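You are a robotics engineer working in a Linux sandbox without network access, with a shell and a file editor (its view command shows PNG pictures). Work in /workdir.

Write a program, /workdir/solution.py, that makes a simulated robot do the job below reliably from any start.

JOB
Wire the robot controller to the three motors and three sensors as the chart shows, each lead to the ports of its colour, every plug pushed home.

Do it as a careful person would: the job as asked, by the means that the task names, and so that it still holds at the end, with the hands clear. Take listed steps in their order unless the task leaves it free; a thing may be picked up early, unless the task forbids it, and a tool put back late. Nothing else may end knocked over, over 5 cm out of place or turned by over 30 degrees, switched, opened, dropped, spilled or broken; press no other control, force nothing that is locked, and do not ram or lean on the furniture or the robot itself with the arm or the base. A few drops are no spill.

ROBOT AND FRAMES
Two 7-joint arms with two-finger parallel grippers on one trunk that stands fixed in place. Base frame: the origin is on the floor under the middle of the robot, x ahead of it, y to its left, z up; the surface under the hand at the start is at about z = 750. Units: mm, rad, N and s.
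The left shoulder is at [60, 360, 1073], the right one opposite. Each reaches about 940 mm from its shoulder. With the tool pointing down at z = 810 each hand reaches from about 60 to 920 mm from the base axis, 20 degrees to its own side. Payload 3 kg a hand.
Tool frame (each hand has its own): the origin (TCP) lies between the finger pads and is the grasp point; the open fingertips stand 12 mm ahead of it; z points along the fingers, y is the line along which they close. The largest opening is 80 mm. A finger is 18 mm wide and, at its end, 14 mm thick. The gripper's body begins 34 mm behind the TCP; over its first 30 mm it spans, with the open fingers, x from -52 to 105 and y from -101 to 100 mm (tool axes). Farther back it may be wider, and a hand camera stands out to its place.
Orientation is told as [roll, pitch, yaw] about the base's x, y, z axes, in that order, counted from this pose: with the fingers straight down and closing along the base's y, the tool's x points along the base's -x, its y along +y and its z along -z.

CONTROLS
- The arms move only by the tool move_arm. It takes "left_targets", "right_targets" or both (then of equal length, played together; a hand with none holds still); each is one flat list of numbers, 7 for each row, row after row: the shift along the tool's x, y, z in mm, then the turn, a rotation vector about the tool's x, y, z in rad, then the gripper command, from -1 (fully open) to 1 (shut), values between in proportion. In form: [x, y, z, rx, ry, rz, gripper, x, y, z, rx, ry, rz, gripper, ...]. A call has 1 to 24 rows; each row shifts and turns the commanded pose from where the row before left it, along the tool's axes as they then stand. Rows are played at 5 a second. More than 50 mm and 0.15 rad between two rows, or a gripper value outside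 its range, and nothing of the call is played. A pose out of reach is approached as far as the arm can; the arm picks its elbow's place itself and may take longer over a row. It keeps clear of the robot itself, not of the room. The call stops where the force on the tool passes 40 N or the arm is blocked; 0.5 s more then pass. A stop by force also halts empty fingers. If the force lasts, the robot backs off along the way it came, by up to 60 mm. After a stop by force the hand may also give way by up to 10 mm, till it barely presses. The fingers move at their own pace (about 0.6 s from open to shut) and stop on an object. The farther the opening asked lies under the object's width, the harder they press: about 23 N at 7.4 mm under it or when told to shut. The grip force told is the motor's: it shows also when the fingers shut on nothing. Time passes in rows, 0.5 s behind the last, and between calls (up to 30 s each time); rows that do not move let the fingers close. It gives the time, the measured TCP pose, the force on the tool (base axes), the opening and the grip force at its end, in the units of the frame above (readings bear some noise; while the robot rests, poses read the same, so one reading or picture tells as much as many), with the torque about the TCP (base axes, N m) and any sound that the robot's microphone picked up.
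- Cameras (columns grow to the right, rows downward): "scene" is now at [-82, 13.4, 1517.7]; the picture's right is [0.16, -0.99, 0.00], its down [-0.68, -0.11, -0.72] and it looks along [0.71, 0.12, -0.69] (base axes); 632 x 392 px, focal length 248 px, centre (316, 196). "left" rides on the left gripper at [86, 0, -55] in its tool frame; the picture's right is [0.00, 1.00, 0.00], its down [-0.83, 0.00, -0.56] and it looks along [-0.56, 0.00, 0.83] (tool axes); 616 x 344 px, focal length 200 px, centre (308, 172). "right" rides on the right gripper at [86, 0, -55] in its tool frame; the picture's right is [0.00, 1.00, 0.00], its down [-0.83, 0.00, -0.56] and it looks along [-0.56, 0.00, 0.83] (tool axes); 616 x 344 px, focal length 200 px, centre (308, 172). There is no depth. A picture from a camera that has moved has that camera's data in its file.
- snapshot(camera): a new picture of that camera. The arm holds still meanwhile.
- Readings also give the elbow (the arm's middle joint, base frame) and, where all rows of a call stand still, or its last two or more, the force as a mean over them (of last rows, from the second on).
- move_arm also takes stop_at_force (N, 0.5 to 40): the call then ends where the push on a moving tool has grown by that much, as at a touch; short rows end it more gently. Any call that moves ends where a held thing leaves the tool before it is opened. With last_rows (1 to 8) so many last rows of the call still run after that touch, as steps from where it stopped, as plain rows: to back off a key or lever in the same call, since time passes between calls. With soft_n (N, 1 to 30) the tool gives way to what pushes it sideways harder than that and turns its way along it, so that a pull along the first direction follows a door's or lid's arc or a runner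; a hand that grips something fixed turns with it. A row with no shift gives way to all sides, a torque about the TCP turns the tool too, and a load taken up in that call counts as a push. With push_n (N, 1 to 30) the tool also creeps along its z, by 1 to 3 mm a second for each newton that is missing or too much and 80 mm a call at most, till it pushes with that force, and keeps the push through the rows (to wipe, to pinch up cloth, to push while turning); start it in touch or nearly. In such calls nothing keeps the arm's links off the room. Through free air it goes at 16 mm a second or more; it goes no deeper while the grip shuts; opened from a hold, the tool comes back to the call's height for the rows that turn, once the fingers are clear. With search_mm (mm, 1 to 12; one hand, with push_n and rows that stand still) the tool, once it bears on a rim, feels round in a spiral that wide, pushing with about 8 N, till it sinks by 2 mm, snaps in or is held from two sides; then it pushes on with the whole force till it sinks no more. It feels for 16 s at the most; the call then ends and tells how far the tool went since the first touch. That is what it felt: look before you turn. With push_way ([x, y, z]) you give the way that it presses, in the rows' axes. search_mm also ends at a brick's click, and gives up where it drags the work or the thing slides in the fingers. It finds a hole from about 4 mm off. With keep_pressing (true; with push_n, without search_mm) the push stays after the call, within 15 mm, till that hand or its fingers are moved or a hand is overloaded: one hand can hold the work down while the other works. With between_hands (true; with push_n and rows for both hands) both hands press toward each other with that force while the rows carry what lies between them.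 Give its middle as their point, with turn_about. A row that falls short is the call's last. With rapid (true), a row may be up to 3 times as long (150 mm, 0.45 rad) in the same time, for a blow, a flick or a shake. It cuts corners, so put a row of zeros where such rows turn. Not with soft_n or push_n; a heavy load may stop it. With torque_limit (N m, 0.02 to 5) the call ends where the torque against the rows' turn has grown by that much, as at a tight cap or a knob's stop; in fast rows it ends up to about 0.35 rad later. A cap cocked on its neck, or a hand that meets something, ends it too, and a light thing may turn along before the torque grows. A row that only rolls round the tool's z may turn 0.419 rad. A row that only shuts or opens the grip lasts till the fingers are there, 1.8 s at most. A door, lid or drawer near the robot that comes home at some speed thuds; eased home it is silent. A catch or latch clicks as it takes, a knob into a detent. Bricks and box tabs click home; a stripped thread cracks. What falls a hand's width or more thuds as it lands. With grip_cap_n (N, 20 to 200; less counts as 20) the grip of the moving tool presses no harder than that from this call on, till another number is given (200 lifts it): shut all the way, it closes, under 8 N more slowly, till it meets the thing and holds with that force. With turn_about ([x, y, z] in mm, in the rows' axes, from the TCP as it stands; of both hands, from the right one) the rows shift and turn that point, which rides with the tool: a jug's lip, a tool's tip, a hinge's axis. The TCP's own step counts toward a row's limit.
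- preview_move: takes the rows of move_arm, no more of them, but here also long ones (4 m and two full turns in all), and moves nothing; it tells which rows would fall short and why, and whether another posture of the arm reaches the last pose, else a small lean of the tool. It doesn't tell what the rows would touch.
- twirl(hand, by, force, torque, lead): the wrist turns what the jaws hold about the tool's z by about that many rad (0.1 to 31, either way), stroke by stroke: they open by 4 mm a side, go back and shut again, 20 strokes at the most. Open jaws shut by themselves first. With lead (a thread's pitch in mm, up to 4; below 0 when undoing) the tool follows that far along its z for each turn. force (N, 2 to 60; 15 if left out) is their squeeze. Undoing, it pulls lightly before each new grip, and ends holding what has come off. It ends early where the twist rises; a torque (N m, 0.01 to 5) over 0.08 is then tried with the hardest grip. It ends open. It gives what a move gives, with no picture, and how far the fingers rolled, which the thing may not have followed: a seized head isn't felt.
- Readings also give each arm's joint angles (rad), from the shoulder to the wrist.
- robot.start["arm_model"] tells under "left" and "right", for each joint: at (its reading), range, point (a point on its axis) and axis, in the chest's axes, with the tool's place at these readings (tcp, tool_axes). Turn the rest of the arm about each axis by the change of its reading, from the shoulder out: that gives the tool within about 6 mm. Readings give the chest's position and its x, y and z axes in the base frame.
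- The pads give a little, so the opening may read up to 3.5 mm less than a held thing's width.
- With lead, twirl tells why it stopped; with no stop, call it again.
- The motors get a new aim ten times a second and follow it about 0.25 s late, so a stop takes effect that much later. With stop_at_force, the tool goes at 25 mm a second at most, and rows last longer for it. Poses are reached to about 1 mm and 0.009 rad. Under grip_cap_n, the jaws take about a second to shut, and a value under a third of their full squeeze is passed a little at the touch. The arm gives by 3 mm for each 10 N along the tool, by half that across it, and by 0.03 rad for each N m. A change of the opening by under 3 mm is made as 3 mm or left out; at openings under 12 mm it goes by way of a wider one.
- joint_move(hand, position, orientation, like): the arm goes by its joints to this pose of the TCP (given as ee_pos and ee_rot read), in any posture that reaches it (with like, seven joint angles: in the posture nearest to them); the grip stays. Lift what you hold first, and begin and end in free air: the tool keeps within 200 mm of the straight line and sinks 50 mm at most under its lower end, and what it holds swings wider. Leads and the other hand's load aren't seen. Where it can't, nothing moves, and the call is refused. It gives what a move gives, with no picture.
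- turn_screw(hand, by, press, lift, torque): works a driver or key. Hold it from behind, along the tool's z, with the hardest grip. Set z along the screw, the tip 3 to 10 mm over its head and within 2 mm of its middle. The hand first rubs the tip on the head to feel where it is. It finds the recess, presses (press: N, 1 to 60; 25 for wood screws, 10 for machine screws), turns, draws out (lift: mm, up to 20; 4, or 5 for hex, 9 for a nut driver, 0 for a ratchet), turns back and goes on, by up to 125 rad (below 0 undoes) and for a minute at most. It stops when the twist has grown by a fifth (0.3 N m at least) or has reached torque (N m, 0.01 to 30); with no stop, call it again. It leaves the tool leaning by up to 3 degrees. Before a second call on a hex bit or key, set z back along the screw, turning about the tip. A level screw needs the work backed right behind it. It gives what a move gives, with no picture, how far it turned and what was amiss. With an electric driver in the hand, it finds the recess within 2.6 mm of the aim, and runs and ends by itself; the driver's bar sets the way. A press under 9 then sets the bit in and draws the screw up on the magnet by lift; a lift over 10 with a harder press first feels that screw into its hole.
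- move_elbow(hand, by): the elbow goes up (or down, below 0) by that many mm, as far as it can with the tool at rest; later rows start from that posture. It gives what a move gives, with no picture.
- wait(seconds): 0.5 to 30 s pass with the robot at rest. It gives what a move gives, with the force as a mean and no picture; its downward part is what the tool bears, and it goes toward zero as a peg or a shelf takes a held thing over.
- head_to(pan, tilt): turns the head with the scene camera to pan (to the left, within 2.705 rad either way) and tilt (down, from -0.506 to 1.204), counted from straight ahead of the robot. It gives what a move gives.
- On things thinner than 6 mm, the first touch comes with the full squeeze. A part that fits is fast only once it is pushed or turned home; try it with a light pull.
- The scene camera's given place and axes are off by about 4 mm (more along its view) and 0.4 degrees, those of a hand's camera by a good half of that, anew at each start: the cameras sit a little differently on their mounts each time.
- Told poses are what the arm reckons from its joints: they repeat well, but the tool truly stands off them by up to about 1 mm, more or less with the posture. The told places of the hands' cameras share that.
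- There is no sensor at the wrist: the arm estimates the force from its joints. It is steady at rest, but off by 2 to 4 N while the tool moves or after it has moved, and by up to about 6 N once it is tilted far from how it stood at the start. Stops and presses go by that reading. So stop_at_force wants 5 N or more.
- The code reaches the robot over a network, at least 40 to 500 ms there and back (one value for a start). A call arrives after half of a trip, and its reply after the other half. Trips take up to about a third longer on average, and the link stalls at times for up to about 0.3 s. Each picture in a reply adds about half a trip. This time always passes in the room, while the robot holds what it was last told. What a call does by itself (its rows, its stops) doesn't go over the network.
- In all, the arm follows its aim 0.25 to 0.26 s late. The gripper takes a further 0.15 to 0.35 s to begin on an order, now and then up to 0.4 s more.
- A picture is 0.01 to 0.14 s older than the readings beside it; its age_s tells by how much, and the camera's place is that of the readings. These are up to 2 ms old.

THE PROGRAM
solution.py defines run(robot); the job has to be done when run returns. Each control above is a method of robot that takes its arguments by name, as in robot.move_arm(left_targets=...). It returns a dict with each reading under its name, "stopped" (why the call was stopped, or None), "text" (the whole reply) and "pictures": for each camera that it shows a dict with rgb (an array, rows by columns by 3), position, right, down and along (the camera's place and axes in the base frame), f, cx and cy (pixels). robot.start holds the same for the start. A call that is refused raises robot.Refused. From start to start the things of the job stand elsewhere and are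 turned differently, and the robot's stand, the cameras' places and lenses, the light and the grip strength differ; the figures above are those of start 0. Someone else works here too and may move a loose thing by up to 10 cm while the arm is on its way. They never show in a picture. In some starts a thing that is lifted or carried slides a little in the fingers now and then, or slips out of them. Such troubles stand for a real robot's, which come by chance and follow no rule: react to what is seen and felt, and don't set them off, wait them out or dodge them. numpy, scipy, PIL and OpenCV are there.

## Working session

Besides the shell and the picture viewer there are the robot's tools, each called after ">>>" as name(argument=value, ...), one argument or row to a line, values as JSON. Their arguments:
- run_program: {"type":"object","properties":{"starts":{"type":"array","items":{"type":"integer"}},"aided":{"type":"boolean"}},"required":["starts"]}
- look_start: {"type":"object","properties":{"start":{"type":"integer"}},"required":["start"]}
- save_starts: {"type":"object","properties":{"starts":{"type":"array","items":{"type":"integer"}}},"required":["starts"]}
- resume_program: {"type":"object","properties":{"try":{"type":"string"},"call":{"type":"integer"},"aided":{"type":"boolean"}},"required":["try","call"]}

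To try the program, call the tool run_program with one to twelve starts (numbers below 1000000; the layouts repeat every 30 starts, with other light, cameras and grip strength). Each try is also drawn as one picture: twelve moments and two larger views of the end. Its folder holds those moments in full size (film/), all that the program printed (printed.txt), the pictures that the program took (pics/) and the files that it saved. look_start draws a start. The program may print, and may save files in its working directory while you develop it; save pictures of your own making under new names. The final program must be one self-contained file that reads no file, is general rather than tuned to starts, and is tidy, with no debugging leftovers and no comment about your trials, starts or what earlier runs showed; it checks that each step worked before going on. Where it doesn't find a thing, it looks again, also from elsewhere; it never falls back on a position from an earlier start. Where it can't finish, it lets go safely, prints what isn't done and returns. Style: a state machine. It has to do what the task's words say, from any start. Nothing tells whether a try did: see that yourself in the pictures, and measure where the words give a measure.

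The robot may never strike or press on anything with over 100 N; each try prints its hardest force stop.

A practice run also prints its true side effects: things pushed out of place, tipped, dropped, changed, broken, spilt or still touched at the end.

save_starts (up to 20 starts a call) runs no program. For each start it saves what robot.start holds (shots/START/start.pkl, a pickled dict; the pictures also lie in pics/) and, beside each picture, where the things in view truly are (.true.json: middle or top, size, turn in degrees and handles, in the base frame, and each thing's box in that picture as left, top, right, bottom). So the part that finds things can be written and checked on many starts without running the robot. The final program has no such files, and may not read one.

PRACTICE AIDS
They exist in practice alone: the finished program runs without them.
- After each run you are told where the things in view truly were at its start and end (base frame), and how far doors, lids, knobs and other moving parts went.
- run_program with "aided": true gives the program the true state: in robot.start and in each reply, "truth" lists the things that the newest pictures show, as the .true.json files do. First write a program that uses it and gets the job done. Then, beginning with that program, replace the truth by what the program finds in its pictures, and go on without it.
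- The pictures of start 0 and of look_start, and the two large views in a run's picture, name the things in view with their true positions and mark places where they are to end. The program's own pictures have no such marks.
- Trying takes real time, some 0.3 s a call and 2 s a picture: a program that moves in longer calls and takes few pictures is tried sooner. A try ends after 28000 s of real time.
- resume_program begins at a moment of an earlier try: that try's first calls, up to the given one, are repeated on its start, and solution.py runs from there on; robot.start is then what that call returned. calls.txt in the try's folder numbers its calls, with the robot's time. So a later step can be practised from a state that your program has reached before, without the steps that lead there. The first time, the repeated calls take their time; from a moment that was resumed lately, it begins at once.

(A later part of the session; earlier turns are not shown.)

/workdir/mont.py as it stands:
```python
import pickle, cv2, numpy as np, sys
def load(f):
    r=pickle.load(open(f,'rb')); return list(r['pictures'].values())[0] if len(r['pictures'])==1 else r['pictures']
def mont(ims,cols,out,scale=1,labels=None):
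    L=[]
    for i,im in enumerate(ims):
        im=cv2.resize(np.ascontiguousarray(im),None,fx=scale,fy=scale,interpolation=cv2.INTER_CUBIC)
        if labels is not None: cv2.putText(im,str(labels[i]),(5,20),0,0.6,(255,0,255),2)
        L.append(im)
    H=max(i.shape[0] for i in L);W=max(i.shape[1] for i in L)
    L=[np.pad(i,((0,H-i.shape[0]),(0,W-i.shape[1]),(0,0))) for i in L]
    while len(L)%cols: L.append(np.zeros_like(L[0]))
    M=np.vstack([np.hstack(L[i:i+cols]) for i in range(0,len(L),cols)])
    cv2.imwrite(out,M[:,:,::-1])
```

```bash
cd /workdir && cat src/g_job.py dbg.py lg.py rv.py
```

```text
# ---------------------------------------------------------------- the job

class State(Enum):
    CALIBRATE = auto()
    FIND_RIG = auto()
    SURVEY = auto()
    CHOOSE = auto()
    APPROACH = auto()
    GRASP = auto()
    MOVE_ASIDE = auto()
    CARRY = auto()
    INSERT = auto()
    PRESS = auto()
    RELEASE = auto()
    PUT_BACK = auto()
    LET_GO = auto()
    FINISH = auto()
    DONE = auto()


HOVER = 55.0
TRAVEL_Z = BENCH_Z + 130
STATION_PITCH = 80.0
ALL_COLUMNS = range(-6, 7)
MOST_ROUNDS = 32


class Wiring:
    """The state machine: each state is a method that returns the next state."""

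    def __init__(self, robot):
        self.robot = robot
        self.arms = [Arm(robot, "left"), Arm(robot, "right")]
        self.ports = []
        self.earlier = []
        self.columns = set(ALL_COLUMNS)
        self.scene = self.plan = self.port = self.held = None

    def run(self):
        state = State.CALIBRATE
        while state is not State.DONE:
            state = getattr(self, state.name.lower())()

    # ---- helpers

    def use(self, arm):
        """Make this the working arm, with the other out of its way."""
        for other in self.arms:
            if other is not arm:
                other.park()
        self.arm = arm
        return arm

    def arm_for(self, pose):
        """The working arm if it gets there with ease, else the better placed one."""
        if self.arm.margin(pose) > 15 and self.arm.sign * pose[1, 3] > -150:
            return self.arm
        return max(self.arms, key=lambda arm: arm.margin(pose))

    def look_from(self, pose, arm=None):
        arm = self.use(arm or self.arm_for(pose))
        arm.move(arm.above(TRAVEL_Z), pose, opening=WIDE)
        return arm.look()

    def station(self, column):
        """A place to look at the bench from; the columns count to the left from the rig's middle."""
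        away, lean = ((215, -8), (125, 4))[column % 2]
        x, y, _ = np.mean([port.pose[:3, 3] for port in self.ports], axis=0) + [-away, STATION_PITCH * column, 0]
        return hand_pose([x, y, BENCH_Z + 175], 0, np.radians(lean))

    def columns_over(self, poses):
        """The columns from which all that lies between these poses is well seen."""
        places = [(pose - self.station(0))[1, 3] / STATION_PITCH for pose in poses]
        return set(range(int(np.floor(min(places) - 0.6)), int(np.ceil(max(places) + 0.6)) + 1)) if places else set()

    def hover(self, arm, pose, opening):
        """Bring the arm over a pose; True if it got there."""
        over = shifted(pose, [0, 0, HOVER])
        for _ in range(2):
            self.use(arm).move(arm.above(TRAVEL_Z), shifted(pose, [0, 0, max(HOVER, TRAVEL_Z - pose[2, 3])]), over, opening=opening)
            if distance(arm.pose, over) < 4:
                return True
            arm.park()
        return False

    def land(self, pose, opening):
        """Bring the open fingers down to the pose; True if nothing kept them from it."""
        arm = self.arm
        arm.move(shifted(pose, [0, 0, HOVER - 5]), opening=opening, step=20)
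        if arm.move(shifted(pose, [0, 0, 22]), step=5, touch=8):
            arm.move(pose, step=2, touch=8)
        return distance(arm.pose, pose) < 6

    def find_again(self, spread, reaches):
        """The planned plug's resting pose, from a fresh picture; None if it is not there."""
        plug = self.plan.plug
        seen = fit_plug(plug.kind, plug.colour, plug.pose, [self.arm.look()], spread, reaches)
        before = resting(plug)
        now = frame([*seen.pose[:2, 3], before[2, 3]], euler(0, angles(before)[1], angles(seen.pose)[2]))
        return now if seen.score > min(0.25, plug.score / 2) else None

    def push(self, pose, force):
        """Push slowly toward a pose up to that force; True if the plug snapped home."""
        self.arm.move(pose, step=1.0, touch=force)
        if "snap" in self.arm.heard:
            self.port.filled = self.port.home = True
        return self.port.home

    def sight(self):
        """Look at the held plug and its port; gives the port's pose as this arm sees it, or None."""
        arm, port = self.arm, self.port
        picture = arm.look()
        plug = fit_plug(port.kind, port.colour, picture.tool @ self.held, [picture], [4, 0.5, 3, 0.02, 0.1, 0.01], (7, 6, 5, 4, 3, 2, 2))
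        label = fit(label_shape(port.colour), port.pose, [picture], [2, 3, 2, 1e-4, 1e-4, 1e-4], (7, 5, 3, 2))
        if plug.score < 0.3 or label.support < 0.4:
            return None
        self.held = invert(picture.tool) @ plug.pose
        return arm.pose @ invert(picture.tool) @ label.pose

    def aim(self, rise):
        """Line the plug up just before its port; gives the pose to push along, or None."""
        for _ in range(4):
            target = self.sight()
            if target is None:
                return None
            target = shifted(target, [0, 0, rise])
            if rig_clearance(target @ frame([-HOME, 0, 0]) @ invert(self.held), self.arm.opening, self.ports, False) < 1:
                return None
            ready = target @ frame([-NOSE - 4, 0, 0])
            error = untwist(invert(ready) @ self.arm.pose @ self.held)
            if abs(error[0]) < 3 and np.hypot(*error[1:3]) < 0.8 and np.linalg.norm(error[3:]) < 0.025:
                return target
            self.arm.move(ready @ invert(self.held), step=4, touch=10)
        return target if np.linalg.norm(error[:3]) < 2.5 else None

    # ---- states

    def calibrate(self):
        for arm in self.arms:
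            found = find_mount(Picture(self.robot.start["pictures"][arm.side], MOUNT, arm.opening))
            arm.mount = found.pose
        return State.FIND_RIG

    def find_rig(self):
        pictures = []
        for x, ys in ((570, (330, 90)), (610, (210, -20, 450)), (520, (270, 30))):
            for arm, y in product(self.arms[::-1], ys):
                pictures.append(self.look_from(hand_pose([x, y * arm.sign, BENCH_Z + 190], 0, np.radians(25)), arm))
            self.ports = find_ports(pictures) or []
            if self.ports:
                return State.SURVEY
        return State.FINISH

    def survey(self):
        """Look over the part of the bench where work is left, and farther if a plug is not there."""
        pops = sum(arm.take_pops() for arm in self.arms)
        if pops or all(port.home for port in self.ports):
            self.columns |= set(ALL_COLUMNS)
        pictures, were_home = {}, sum(port.home for port in self.ports)
        while self.columns - pictures.keys():
            for column in sorted(self.columns - pictures.keys(), key=lambda column: -self.arm.sign * column):
                pictures[column] = self.look_from(self.station(column))
            for port in self.ports:
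                if min(abs(picture.place[1] - port.pose[1, 3]) for picture in pictures.values()) < 50:
                    short = plug_in_port(port, list(pictures.values()))
                    port.filled = short is not None
                    port.home = port.filled and port.home and short < 4
            self.scene = Scene(list(pictures.values()), self.ports)
            self.columns |= self.columns_over([plug.pose for plug in self.scene.loose])
            if len(self.scene.plugs) < len(self.ports):
                self.columns |= set(range(-8, 9))
        if pops > were_home - sum(port.home for port in self.ports):
            for port in self.ports:
                port.home = False
        return State.CHOOSE

    def choose(self):
        for port in self.ports:
            if port.filled and not port.home and port.presses < 3:
                self.port = port
                return State.PRESS
        planners = []
        for lead in product(KINDS, COLOURS):
            ports = [port for port in self.ports if (port.kind, port.colour) == lead and not port.filled]
            plugs = sorted([plug for plug in self.scene.loose if plug[:2] == lead][:len(ports)], key=lambda plug: -plug.pose[1, 3])
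            if len(plugs) == 1:
                ports.sort(key=lambda port: distance(port.pose, plugs[0].pose))
            planners += [Planner(self.scene, plug, port, self.ports, self.arms, self.earlier) for plug, port in zip(plugs, ports)]
        options = [(trouble + 0.6 * plan.cost - 0.2 * planner.mate.filled + 0.1 * (plan.arm is not self.arm), plan)
                   for planner, trouble in zip(planners, troubles_ahead(planners)) if (plan := planner.best())]
        if not options or len(self.earlier) >= MOST_ROUNDS:
            return State.FINISH
        self.plan = min(options, key=lambda option: option[0])[1]
        self.port = self.plan.port
        self.earlier.append(self.plan)
        self.columns = self.columns_over([plug.pose for plug in self.scene.loose] + [port.pose for port in self.ports if not port.home])
        return State.APPROACH

    def approach(self):
        """Go over the plug, see that it is still there, and correct the plan by what is seen."""
        plan = self.plan
        if not self.hover(plan.arm, plan.way[-1], WIDTH[plan.plug.kind] + 22):
            return State.SURVEY
        if distance(plan.way[-1], plan.plug.pose) < 45:
            before, now = resting(plan.plug), self.find_again([2, 3, 1, 0.1, 0.05, 0.1], (7, 5, 4, 3, 2))
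            if now is None or distance(now, before) > 8:
                return State.SURVEY
            way = [shifted(pose, (now - before)[:3, 3]) for pose in plan.way[:-1]] + [now @ invert(before) @ plan.way[-1]]
            self.plan = plan._replace(way=way, plug=plan.plug._replace(pose=now @ invert(before) @ plan.plug.pose))
        return State.GRASP

    def grasp(self):
        arm, plan = self.arm, self.plan
        width, pose, grip = WIDTH[plan.plug.kind], resting(plan.plug), plan.way[-1]
        if not self.land(plan.way[0], plan.opening):
            return State.LET_GO
        if len(plan.way) > 1:
            arm.grip(max(plan.opening, width + 8))
            arm.move(*plan.way[1:], step=3, touch=10)
            now = self.find_again([8, 2, 2, 0.1, 0.1, 0.1], (12, 9, 7, 5, 4, 3, 2)) if plan.goal is None else None
            if now is not None:
                pose, grip = now, shifted(grip, (now - pose)[:3, 3])
                if rig_clearance(grip, arm.opening, self.ports) > 1:
                    arm.move(grip, step=3, touch=10)
        arm.grip(SHUT)
        if plan.goal is not None:
            return State.MOVE_ASIDE if arm.opening > 1.5 else State.LET_GO
        self.held = invert(arm.pose) @ frame(pose[:3, 3] + ((arm.pose - grip)[:3, 3] @ grip[:3, 1]) * grip[:3, 1], pose[:3, :3])
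        return State.CARRY if -2 < arm.opening - width < 0.8 and distance(arm.pose, grip) < 6 else State.LET_GO

    def move_aside(self):
        """Lay a plug that can't be wired as it lies in a better place."""
        arm, plan = self.arm, self.plan
        start = arm.pose
        back = shifted(start, plan.retreat + [0, 0, 4])
        arm.move(shifted(start, [0, 0, 4]), back, shifted(back, [0, 0, 14]), shifted(plan.goal, [0, 0, 18]), step=5, touch=10)
        arm.move(shifted(arm.pose, [0, 0, (start - arm.pose)[2, 3] + 1]), step=3, touch=8)
        return State.LET_GO

    def carry(self):
        """Draw the plug out from under what lies on it, then go sideways, which opens the lead's bend, then to the port."""
        arm = self.arm
        entry = self.port.seat(28) @ invert(self.held)
        over = shifted(entry, [0, 0, 28])
        back = shifted(arm.pose, self.plan.retreat + [0, 0, 4])
        low = shifted(back, [min(0.0, (entry - back)[0, 3] - 25), 0, 0])
        high = shifted(low, [0, 0, (over - low)[2, 3]])
        abreast = shifted(over, [0.7 * (low - over)[0, 3], 0, 0])
        arrived = arm.move(shifted(arm.pose, [0, 0, 4]), back, low, high, abreast, over, entry, step=20, touch=14)
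        return State.INSERT if arrived else State.PUT_BACK

    def insert(self):
        arm = self.arm
        for rise in (0.0, 1.2, -1.2):
            target = self.aim(rise)
            if target is None:
                break
            for force in (20, 30):
                if self.push(target @ frame([-HOME + 10, 0, 0]) @ invert(self.held), force):
                    return State.RELEASE
                if apply(invert(target) @ arm.pose @ self.held, [NOSE, 0, 0])[0] < 5 or arm.opening < 5:
                    break
            arm.move(target @ frame([-NOSE - 8, 0, 0]) @ invert(self.held), step=4)
        return State.PUT_BACK

    def press(self):
        """Push on the shoulders of a plug that is in its port but may not be home."""
        port = self.port
        port.presses += 1
        behind = hand_pose([BODY[port.kind][0] - 23, 0, 1], 0, np.radians(13))
        arm = self.arm_for(port.seat() @ behind)
        if not self.hover(arm, port.seat() @ behind, 22):
            return State.SURVEY
        label = fit(label_shape(port.colour), port.pose, [arm.look()], [2, 3, 2, 1e-4, 1e-4, 1e-4], (7, 5, 3, 2))
        start = (label.pose if label.support > 0.4 else port.pose) @ frame([-HOME, 0, 0]) @ behind
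        if self.land(start, 20):
            arm.grip(10)
            if not self.push(shifted(start, 26 * port.pose[:3, 0]), 26):
                port.home = bool(arm.stopped) and distance(arm.pose, start) > 9
        return State.RELEASE

    def release(self):
        arm, way = self.arm, self.port.pose[:3, 0]
        for _ in range(3):
            push = -arm.force @ way
            if push < 4:
                break
            arm.move(shifted(arm.pose, -way * push / 4))
        arm.grip(max(arm.opening + 3.5, 16))
        arm.move(shifted(arm.pose, [0, 0, 22]), shifted(arm.pose, -20 * way + [0, 0, 60]), step=8)
        return State.SURVEY

    def put_back(self):
        """Lay the plug down where it was taken, if it is still in the hand."""
        arm, grip = self.arm, self.plan.way[-1]
        if arm.opening > 5:
            height = max(arm.pose[2, 3], PORT_Z + 35)
            out = shifted(arm.pose, [min(0.0, (self.port.seat(30) - arm.pose)[0, 3]), 0, 0])
            spot = shifted(grip, [min(0.0, (self.port.seat(60) - grip)[0, 3]), 0, 0])
            arm.move(out, *(shifted(pose, [0, 0, height - pose[2, 3]]) for pose in (out, spot)), step=20, touch=14)
            arm.move(shifted(arm.pose, [0, 0, (spot - arm.pose)[2, 3] + 1]), step=3, touch=8)
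        return State.LET_GO

    def let_go(self):
        self.arm.grip(max(WIDTH[self.port.kind] + 8, self.arm.opening))
        self.arm.move(shifted(self.arm.pose, [0, 0, HOVER]), step=15)
        return State.SURVEY

    def finish(self):
        for arm in self.arms:
            arm.park()
        if not self.ports:
            print("Not done: the controller, motors and sensors were not found.")
        for port in self.ports:
            if not port.home:
                print(f"Not done: the {port} is not pushed home.")
        return State.DONE


def run(robot):
    Wiring(robot).run()


# ======== dev only
import pickle as _pk, functools as _ft
np.set_printoptions(precision=1, suppress=True, linewidth=220)
LOG = open("log.txt", "w")
def log(*a):
    print(*a, file=LOG); LOG.flush()
def ps(p):
    e = np.degrees(Rotation.from_matrix(p[:3, :3]).as_euler("xyz"))
    return f"({p[0,3]:.1f},{p[1,3]:.1f},{p[2,3]:.1f}|r{e[0]:.0f} p{e[1]:.0f} y{e[2]:.0f})"
def hs(p): return ps(p @ frame(turn=FINGERS_DOWN))
CALL = [0]; LAST = {}; SHOTS = []
_play = Arm.play
def play(self, rows, **o):
    ok = _play(self, rows, **o); CALL[0] += (len(rows) + 23) // 24
    log(f"     {self.side[0]} {len(rows)}r {o.get('stop_at_force','')} ->", hs(self.pose), "F", self.force, "w", self.opening, "t", LAST.get("time"), self.heard, (self.stopped or "")[:75], LAST.get("extra", ""))
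    return ok
Arm.play = play
_read = Arm.read
def read(self, reply):
    _read(self, reply); LAST["time"] = reply["time"]
    if "pop" in self.heard or "thud" in self.heard: SEQ.append("(" + self.heard[7:] + ")")
    if "left the tool" in (self.stopped or ""): SEQ.append("(slip)")
    LAST["extra"] = " | ".join(l[:110] for l in reply["text"].splitlines() if not l.startswith(("left_", "right_", "left joints", "right joints", "chest", "head pan", "time", "heard", "stopped", "stops so far")))
Arm.read = read
def look(self):
    r = self.robot.snapshot(camera=self.side); CALL[0] += 1
    shot = r["pictures"][self.side]
    p = Picture(shot, self.mount, self.opening); p.n = len(SHOTS); p.truth = r.get("truth")
    SHOTS.append(1)
    _pk.dump(dict(shot=shot, mount=self.mount, opening=self.opening, truth=p.truth), open(f"p{p.n:03d}.pkl", "wb"))
    log(f"     pic {p.n}")
    return p
Arm.look = look
_fp = fit_plug
QUIET = [0]
def fit_plug(kind, colour, start, pictures, *a, **k):
    r = _fp(kind, colour, start, pictures, *a, **k)
    if not QUIET[0]: log(f"     fit {colour} {kind} {ps(r.pose)} score {r.score:.2f} moved", untwist(invert(start) @ r.pose)[:3])
    return r
def _quiet(f):
    def g(*a, **k):
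        QUIET[0] += 1
        try: return f(*a, **k)
        finally: QUIET[0] -= 1
    return g
_pip = _quiet(plug_in_port)
SHORT = {}
def plug_in_port(port, pictures):
    r = _pip(port, pictures); SHORT[port] = r; return r
_si = _quiet(Scene.__init__)
def si(self, pictures, ports):
    _si(self, pictures, ports); self.numbers = [p.n for p in pictures]
    log("   filled", "".join("1" if p.filled else "0" for p in ports), "short", [round(float(SHORT[p]), 1) for p in ports if SHORT.get(p) is not None], "pics", [p.n for p in pictures])
    for p in sorted(self.loose, key=lambda p: -p.pose[1, 3]): log(f"   plug {p.colour[0]}{p.kind[0]} {ps(p.pose)} {p.score:.2f}")
Scene.__init__ = si
def pn(port): return f"{port.colour[0]}{port.kind[0]}{'C' if port.on_controller else 'D'}"
def pl(g):
    rel = invert(resting(g.plug))
    return (f"{pn(g.port)} {g.cost:.2f} {g.arm.side[0]} {hs(g.way[-1])} open {g.opening} back {-apply(rel, g.way[-1][:3, 3])[0]:.0f} land {-apply(rel, g.way[0][:3, 3])[0]:.0f} ret {np.linalg.norm(g.retreat):.0f}"
            + ("" if g.goal is None else f" goal {hs(g.goal)}"))
OPT = []
_best = Planner.best
def best(self):
    r = _best(self); OPT.append(pl(r) if r else pn(self.port) + " none"); return r
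Planner.best = best
_ta = troubles_ahead
TR = []
def troubles_ahead(planners):
    r = _ta(planners); TR[:] = r; OPT.clear(); return r
SEQ = []; ROUNDS = []
def _wrap(name):
    f = getattr(Wiring, name)
    def g(self):
        log(f"{name.upper()} call {CALL[0]} t {LAST.get('time')}", pl(self.plan) if name == "approach" else pn(self.port) if name == "press" else "")
        if name in ("approach", "press", "finish") and self.scene:
            p = self.plan if name == "approach" else None
            ROUNDS.append(dict(call=CALL[0], name=name, text=pl(p) if p else name, pics=self.scene.numbers, way=p and p.way, opening=p and p.opening, goal=p and p.goal, retreat=p and p.retreat,
                               plugs=[tuple(q) for q in self.scene.loose], filled=[q.filled for q in self.ports], port=self.port and self.ports.index(self.port), ports=[(q.kind, q.colour, q.pose, q.on_controller) for q in self.ports]))
            _pk.dump(ROUNDS, open("rounds.pkl", "wb"))
        r = f(self)
        if name == "choose":
            for t, o in zip(TR, OPT): log(f"   option {t:.2f} {o}")
            OPT.clear()
        if name == "find_rig": log("  ports", [(p.colour[0] + p.kind[0], p.pose[:2, 3].round(1).tolist()) for p in self.ports])
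        if name == "approach": SEQ.append(f"{len(ROUNDS) - 1}:" + ("" if self.plan.goal is None else "MV:") + pn(self.port) + ("~" if len(self.plan.way) > 1 else ""))
        elif name == "press": SEQ.append(f"{len(ROUNDS) - 1}:PRESS:" + pn(self.port))
        elif name not in ("survey", "choose", "calibrate", "find_rig"): SEQ.append(name[:3])
        return r
    setattr(Wiring, name, g)
for _s in State:
    if _s is not State.DONE: _wrap(_s.name.lower())
_sight = Wiring.sight
def sight(self):
    t = _sight(self)
    if t is not None:
        e = untwist(invert(t) @ self.arm.pose @ self.held @ frame([NOSE, 0, 0]))
        log("     sight nose", e[:3], "deg", np.degrees(e[3:]), "port", t[:3, 3], "held", ps(frame(turn=euler(0, -0.314, 0) @ FINGERS_DOWN) @ self.held))
    return t
Wiring.sight = sight
_run = run
def run(robot):
    try: _run(robot)
    finally:
        s = " ".join(SEQ).replace(" gra car ins rel", "+").replace(" gra mov let", ">").replace(" let", "/")
        log(s); print(s)
import sys,re
# lg.py run start from to  : compact log (drops survey moves)
import glob
f=glob.glob(f'/workdir/runs/{int(sys.argv[1]):03d}_start{sys.argv[2]}*/log.txt')[0]
a=int(sys.argv[3]) if len(sys.argv)>3 else 0; b=int(sys.argv[4]) if len(sys.argv)>4 else 10**6
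st='';c=0
for l in open(f):
    m=re.match(r'([A-Z_]+) call (\d+)',l)
    if m: st=m.group(1); c=int(m.group(2))
    if not a<=c<=b: continue
    if st=='SURVEY' and (re.match(r'     [lr] ',l) and 'heard' not in l and 'stopped' not in l): continue
    l=l.rstrip().replace('the force on the tool changed by as much as','TOUCH').replace(' lead at the','').replace('-0 ','0 ').replace('     ','  ')
    l=re.sub(r' \| ?(left|right)_mean force: \[[^]]*\]','',l)
    print(l[:190])
# rv.py RUN:START:a-b,c ... [-c cols -z zoom -h half -d depth]: rounds with plan (new format)
import sys
from dev import *
from t14 import draw
a=sys.argv[1:]; O={'-c':4,'-z':0.85,'-h':230,'-d':290}
for k in O:
    if k in a: i=a.index(k); O[k]=float(a[i+1]); del a[i:i+2]
def rounds(run,st): return pickle.load(open(rundir(run,st)+'/rounds.pkl','rb'))
if __name__=='__main__':
    ims=[];lab=[]
    for spec in a:
        run,st,ks=spec.split(':'); R=rounds(run,st); K=[]
        for k in ks.split(','): K+=list(range(int(k.split('-')[0]),int(k.split('-')[1])+1)) if '-' in k else [int(k)]
        y0=None
        for k in K:
            if k>=len(R): break
            r=R[k]; face=r['ports'][0][2][0,3]; yc=np.mean([p[2][1,3] for p in r['ports']])
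            y=r['way'][-1][1,3] if r['way'] else r['ports'][r['port']][2][1,3] if y0 is None else y0
            if O['-h']>400: y=yc
            y0=y
            P=[pic(run,st,n) for n in r['pics']]
            if O['-h']<=400: P=[min(P,key=lambda p:abs(p.place[1]-y)+0.8*(p.place[0]-face))]; y=np.clip(y,P[0].place[1]-40,P[0].place[1]+40)
            im,px=mosaic(P,face,y,O['-z'],half=O['-h'],depth=O['-d'])
            if r['way']: draw(im,px,r['way'],r['opening'],r['goal'],r['retreat'])
            ims.append(im); lab.append(f"{st}:{k} {' '.join(r['text'].split()[:3])} c{r['call']}")
    mont(ims,int(O['-c']),'v/a.png',1,lab)
```

```bash
cd /workdir && for s in 0 2 4 5 12 13 17 18 22 24 25 28; do echo "== $s"; tail -1 runs/018_start$s/log.txt; done; cat dev.py
```

```text
== 0
0:bsC+ 1:bsD+ 2:ymD+ 3:bmD+ 4:bmC+ 5:ymC~+ 6:rmC+ 7:MV:rmD gra/ 8:MV:rmD> 9:rmD+ 10:rsC+ 11:ysD~+ 12:MV:rsD> 13:ysC+ 14:rsD+ fin
== 2
0:ysD+ 1:rmC+ 2:rmD+ 3:ysC+ 4:PRESS:rmD rel 5:ymD+ 6:bsC+ 7:bsD gra car ins put/ 8:bmC~+ 9:bmD+ 10:bsD+ 11:rsD+ 12:rsC~+ 13:ymC~ gra/ 14:MV:ymC gra/ 15:MV:ymC> (pop) 16:rmC+ 17:PRESS:rmD rel 18:PRESS:ymD rel 19:PRESS:bmD rel 20:PRESS:rmC rel 21:PRESS:bmC rel 22:PRESS:rsC rel 23:PRESS:ysC rel 24:PRESS:ysC rel 25:PRESS:bsC rel 26:PRESS:ysD rel 27:PRESS:rsD rel 28:PRESS:bsD rel 29:ymC~+ fin
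== 4
0:ysD+ 1:rmC+ 2:bsD+ 3:rmD+ 4:ymD+ 5:bmD+ 6:bmC+ 7:rsC~+ 8:rsD~+ 9:MV:ysC> 10:MV:ysC> 11:ysC+ 12:bsC+ 13:ymC~ gra/ 14:ymC+ fin
== 5
0:rsD+ 1:rsC gra car (pop) ins rel 2:PRESS:rsC rel 3:PRESS:rsC rel 4:PRESS:rsC rel 5:PRESS:rsD rel 6:ymD+ 7:bmD+ 8:ymC+ 9:bmC+ 10:rmC+ 11:bsD+ 12:ysC~ gra car ins put/ 13:ysD+ 14:bsC~+ 15:MV:rmD gra/ 16:MV:rmD> 17:rmD+ 18:ysC~ gra/ 19:ysC~ gra/ 20:ysC~ gra/ 21:ysC~ gra/ 22:ysC~ gra/ 23:MV:ysC~> 24:MV:ysC> 25:ysC+ fin
== 12
0:rsD+ 1:rsC+ 2:bsD+ 3:bmD+ 4:bmC+ 5:ymD+ 6:rmC+ 7:ysC+ 8:ysD~+ 9:MV:rmD> 10:rmD+ 11:MV:bsC> 12:bsC+ 13:MV:ymC~> (pop) 14:rmD+ 15:PRESS:rmD rel 16:PRESS:ymD rel 17:PRESS:bmD rel 18:PRESS:rmC rel 19:PRESS:rmC rel 20:PRESS:bmC rel 21:PRESS:bmC rel 22:PRESS:bmC rel 23:PRESS:rsC rel 24:PRESS:ysC rel 25:PRESS:ysC rel 26:PRESS:ysC rel 27:PRESS:bsC rel 28:PRESS:bsC rel 29:PRESS:bsC rel 30:PRESS:ysD rel 31:PRESS:ysD rel 32:PRESS:rsD rel 33:PRESS:bsD rel 34:MV:ymC> (pop) 35:ymC+ 36:PRESS:ymD rel 37:PRESS:bmD rel 38:PRESS:rmC rel 39:PRESS:ymC rel 40:PRESS:ymC rel 41:PRESS:rsC rel 42:PRESS:ysD rel 43:PRESS:rsD rel 44:PRESS:rsD rel 45:PRESS:bsD rel 46:rmD+ fin
== 13
0:ysD+ 1:rmC+ 2:rmD+ 3:bsD gra car ins put/ 4:ymC+ 5:ymD+ 6:rsC+ 7:bsD~+ 8:bmD~+ 9:bsC~+ 10:bmC~ gra/ 11:bmC~+ 12:MV:ysC~> 13:MV:rsD> 14:rsD+ 15:MV:ysC gra/ 16:MV:ysC gra mov (pop)/ 17:ysC~+ 18:bsC~ gra/ 19:bsC gra/ 20:MV:bsC~ gra/ 21:MV:bsC~ gra/ 22:bsC~ gra/ 23:MV:bsC~> 24:MV:bsC> 25:bsC~ gra/ 26:bsC~ gra/ 27:bsC~ gra/ (thud) 28:bsC+ fin
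== 17
0:bsD gra car ins put/ 1:rmC+ 2:rmD+ 3:ysC+ 4:ysD+ 5:bsC+ 6:bmC+ 7:bmD+ 8:rsD~+ 9:rsC gra car (pop) ins rel 10:PRESS:rmD rel 11:PRESS:rmD rel 12:PRESS:bmD rel 13:PRESS:rmC rel 14:PRESS:rmC rel 15:PRESS:rmC rel 16:PRESS:bmC rel 17:PRESS:rsC rel 18:PRESS:rsC rel 19:PRESS:rsC rel 20:PRESS:ysC rel 21:PRESS:ysC rel 22:PRESS:ysC rel 23:PRESS:bsC rel 24:PRESS:bsC rel 25:PRESS:bsC rel 26:PRESS:ysD rel 27:PRESS:rsD rel 28:PRESS:rsD rel 29:PRESS:rsD rel 30:MV:ymC gra/ 31:MV:ymD> (pop) 32:MV:bmD> 33:PRESS:rmD rel 34:PRESS:bmC rel 35:PRESS:bmC rel 36:PRESS:ysD rel 37:bmD+ 38:MV:ymC gra (pop) mov/ 39:PRESS:bmD rel 40:PRESS:bmD rel 41:PRESS:ysD rel 42:ymC+ 43:ymD~+ 44:MV:bmC> 45:bmC+ 46:MV:bsD> 47:bsD gra car ins put/ 48:bsD~+ fin
== 18
0:ysD+ 1:ysC+ 2:bsC+ 3:bsD gra car ins put/ 4:rsD+ 5:bsD~+ 6:rsC+ 7:ymC+ 8:ymD+ 9:bmC+ 10:bmD+ 11:rmD~+ 12:rmC~ gra car (pop) ins rel 13:PRESS:rmD rel 14:PRESS:ymD rel 15:PRESS:bmD rel 16:PRESS:rmC rel 17:PRESS:rmC rel 18:PRESS:rmC rel 19:PRESS:ymC rel 20:PRESS:ymC rel 21:PRESS:ymC rel 22:PRESS:bmC rel 23:PRESS:rsC rel 24:PRESS:rsC rel 25:PRESS:rsC rel 26:PRESS:ysC rel 27:PRESS:bsC rel 28:PRESS:bsC rel 29:PRESS:ysD rel 30:PRESS:rsD rel 31:PRESS:rsD rel 32:PRESS:bsD rel fin
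== 22
0:bsD+ 1:bmC+ 2:rsD+ 3:ymC+ 4:bmD+ 5:rmD+ 6:rmC+ 7:ymD+ 8:bsC~+ 9:ysD~+ 10:MV:rsC> 11:rsC+ 12:MV:ysC> (pop, pop) fin
== 24
0:ysD+ 1:bmC+ 2:rsC gra car (pop) ins rel 3:PRESS:bmC rel 4:PRESS:rsC rel 5:PRESS:ysD rel 6:rmC+ 7:rmD+ 8:bsD+ 9:ymC~+ 10:bmD+ 11:rsD~+ 12:MV:ysC> 13:MV:ysC> 14:ysC+ 15:MV:bsC> 16:bsC+ 17:MV:ymD> 18:MV:ymD> (pop) 19:rmD+ 20:PRESS:rmD rel 21:PRESS:rmD rel 22:PRESS:bmD rel 23:PRESS:bmD rel 24:PRESS:bmD rel 25:PRESS:rmC rel 26:PRESS:ymC rel 27:PRESS:ymC rel 28:PRESS:ymC rel 29:PRESS:bmC rel 30:PRESS:bmC rel 31:PRESS:rsC rel 32:PRESS:rsC rel 33:PRESS:ysC rel 34:PRESS:ysC rel 35:PRESS:ysC rel 36:PRESS:bsC rel 37:PRESS:bsC rel 38:PRESS:ysD rel 39:PRESS:rsD rel 40:PRESS:bsD rel 41:MV:ymD> (pop) 42:ymD~+ 43:PRESS:rmD rel 44:PRESS:ymD rel 45:PRESS:bsC rel 46:PRESS:ysD rel 47:PRESS:rsD rel 48:PRESS:bsD rel 49:rmC~ gra/ 50:rmC~+ fin
== 25
0:rsC+ 1:ymD+ 2:ymC+ 3:ysC+ 4:ysD+ 5:bmD+ 6:bsD+ 7:bmC~+ 8:rmC~+ 9:rmD+ 10:MV:rsD> 11:MV:rsD> 12:rsD+ 13:MV:bsC> 14:bsC+ fin
== 28
0:bmC gra car (pop) (pop) ins rel 1:PRESS:bmC rel 2:rsC gra car (pop) ins rel 3:PRESS:bmC rel 4:PRESS:rsC rel 5:PRESS:rsC rel 6:PRESS:rsC rel 7:ymD+ 8:ymC+ 9:rmD+ 10:ysD~+ 11:bsC+ 12:MV:bsD> 13:bsD+ 14:ysC+ 15:rmC~+ 16:MV:bmD> 17:bmD~+ 18:MV:rsD gra/ 19:MV:rsD gra/ 20:MV:rsD> (pop, thud) 21:rsC+ 22:PRESS:rmD rel 23:PRESS:ymD rel 24:PRESS:bmD rel 25:PRESS:rmC rel 26:PRESS:rmC rel 27:PRESS:rmC rel 28:PRESS:ymC rel 29:PRESS:bmC rel 30:PRESS:ysC rel 31:PRESS:bsC rel 32:PRESS:ysD rel 33:PRESS:ysD rel 34:PRESS:ysD rel 35:PRESS:bsD rel 36:PRESS:bsD rel 37:PRESS:bsD rel 38:rsD~+ fin
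import glob, pickle, json, numpy as np, cv2
from mont import mont
def src(names=None):
    return ''.join(open(f).read() for f in sorted(glob.glob('/workdir/src/*.py')))
exec(src())
np.set_printoptions(precision=2,suppress=True,linewidth=200)
def show(pic,items,centre=None,half=(40,30),zoom=6,gam=0.8):
    """items: list of (world points, colour); crop about centre, flipped upright"""
    im=(np.clip(pic.rgb/1.9,0,1)**gam*255).astype(np.uint8)
    if centre is None: x0=y0=0; H,W=im.shape[:2]
    else:
        c=pic.project(centre).astype(int); W,H=2*half[0],2*half[1]
        x0=int(np.clip(c[0]-half[0],0,616-W)); y0=int(np.clip(c[1]-half[1],0,344-H))
    im=cv2.resize(im[y0:y0+H,x0:x0+W],None,fx=zoom,fy=zoom,interpolation=cv2.INTER_CUBIC)
    for X,col in items:
        for q in (pic.project(X).reshape(-1,2)+0.5-[x0,y0])*zoom-0.5:
            cv2.circle(im,tuple(np.round(q).astype(int).tolist()),1 if zoom>2 else 0,col,-1)
    return np.ascontiguousarray(im[::-1,::-1])
def items(shape,pose,pic,trace=None,col=(255,255,255)):
    return [(apply(pose,p),col) for p,n,t in (trace or outline)(shape,pose,pic)]
def survey(st):
    import glob
    d=glob.glob(f'/workdir/runs/010_start{st}/survey.pkl')[0]
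    S=pickle.load(open(d,'rb'))
    s0=pickle.load(open(f'/workdir/shots/{st}/start.pkl','rb'))
    mounts={h:find_mount(Picture(s0['pictures'][h],MOUNT,80.0)).pose for h in ('left','right')}
    for s in S: s['P']=Picture(s['pic'],mounts[s['hand']],s['read'][s['hand']+'_width'])
    return S
def tintmap(p):
    im=np.zeros(p.rgb.shape,np.float32)
    for n,c in dict(red=(255,0,0),yellow=(255,255,0),blue=(0,100,255),bench=(0,90,0),black=(120,0,120)).items():
        im+=p.tint(n)[...,None]*np.array(c)
    im[p.hidden>0]=im[p.hidden>0]*0.5+60
    return np.ascontiguousarray(np.clip(im,0,255).astype(np.uint8)[::-1,::-1])
def rundir(run,st): return glob.glob(f'/workdir/runs/{int(run):03d}_start{st}*')[0] if not glob.glob(f'/workdir/runs/{int(run):03d}_start{st}') else f'/workdir/runs/{int(run):03d}_start{st}'
def pic(run,st,n):
    d=pickle.load(open(f'{rundir(run,st)}/p{n:03d}.pkl','rb'))
    p=Picture(d['shot'],d['mount'],d['opening']); p.truth=d['truth']; p.raw=d['shot']['rgb']; return p
def truth(p,name='plug'):
    t=p.truth['things'] if isinstance(p.truth,dict) else p.truth
    return [(x['name'],x['centre'],x.get('yaw',-90)+90,x.get('tilt')) for x in t if name in x['name']]
import re
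def surveys(run,st):
    """list of (call, [pic numbers]) for each SURVEY; and ports"""
    out=[];state=None;ports=None
    for l in open(rundir(run,st)+'/log.txt'):
        m=re.match(r'([A-Z_]+) call (\d+)',l)
        if m:
            state=m.group(1)
            if state=='SURVEY': out.append((int(m.group(2)),[]))
        if l.startswith('  ports'): ports=eval(l[7:])
        m=re.match(r'     pic (\d+)',l)
        if m and state=='SURVEY': out[-1][1].append(int(m.group(1)))
    C={'r':'red','y':'yellow','b':'blue'};K={'m':'motor','s':'sensor'}
    return out,[Port(K[n[1]],C[n[0]],frame([*xy,PORT_Z]),3<=i<9) for i,(n,xy) in enumerate(ports)]
RGB={'red':(255,40,40),'yellow':(255,230,0),'blue':(60,120,255)}
def mapimg(M,zoom=3,pts=()):
    im=np.zeros(M.cables['red'].shape+(3,),np.float32)+25
    for c in COLOURS:
        t=M.cables[c]; im+=(t>0)[...,None]*np.array(RGB[c])*0.6+(t[...,None]/50)*110
    im=cv2.resize(np.clip(im,0,255).astype(np.uint8),None,fx=zoom,fy=zoom,interpolation=cv2.INTER_NEAREST)
    px=lambda X:((M.cells(np.asarray(X))+0.5)*zoom)[...,::-1].round().astype(np.int32)
    for p in M.plugs:
        for part in plug_shape(p.kind,p.colour)[1:]:
            cv2.polylines(im,[cv2.convexHull(px(apply(p.pose,part.points)))],True,RGB[p.colour],1)
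    for X,col in pts:
        for q in px(X).reshape(-1,2): cv2.circle(im,tuple(q.tolist()),1,col,-1)
    return np.ascontiguousarray(im[::-1,::-1])
def survey_run(st): return 15 if st<12 else 16 if st<24 else 17
def mosaic(P,face,yc,Z=1.0,half=620,depth=400,z=753.0):
    xs=np.arange(face+40,face-depth,-1/Z); ys=np.arange(yc+half,yc-half,-1/Z)
    G=np.stack(np.meshgrid(xs,ys,[z],indexing='ij'),-1)[:,:,0]
    out=np.zeros(G.shape,np.float32); W=np.zeros(G.shape[:2])+1e-30
    for p in P:
        d=np.linalg.norm((G-p.place-[-0,0,0])[...,:2],axis=-1)
        w=p.shows(G)*np.exp(-d/8)
        out+=w[...,None]*cv2.remap(p.rgb,p.project(G).astype(np.float32),None,cv2.INTER_CUBIC); W+=w
    im=(np.clip(out/W[...,None]/1.9,0,1)**0.8*255).astype(np.uint8)
    return np.ascontiguousarray(im),(lambda X:np.round(np.stack([(ys[0]-np.asarray(X)[...,1])*Z,(xs[0]-np.asarray(X)[...,0])*Z],-1)).astype(np.int32))
```

```bash
cd /workdir && python rv.py 18:22:0-13 -c 2 -h 640 -z 0.75 -d 330
```

```text
(no output)
```

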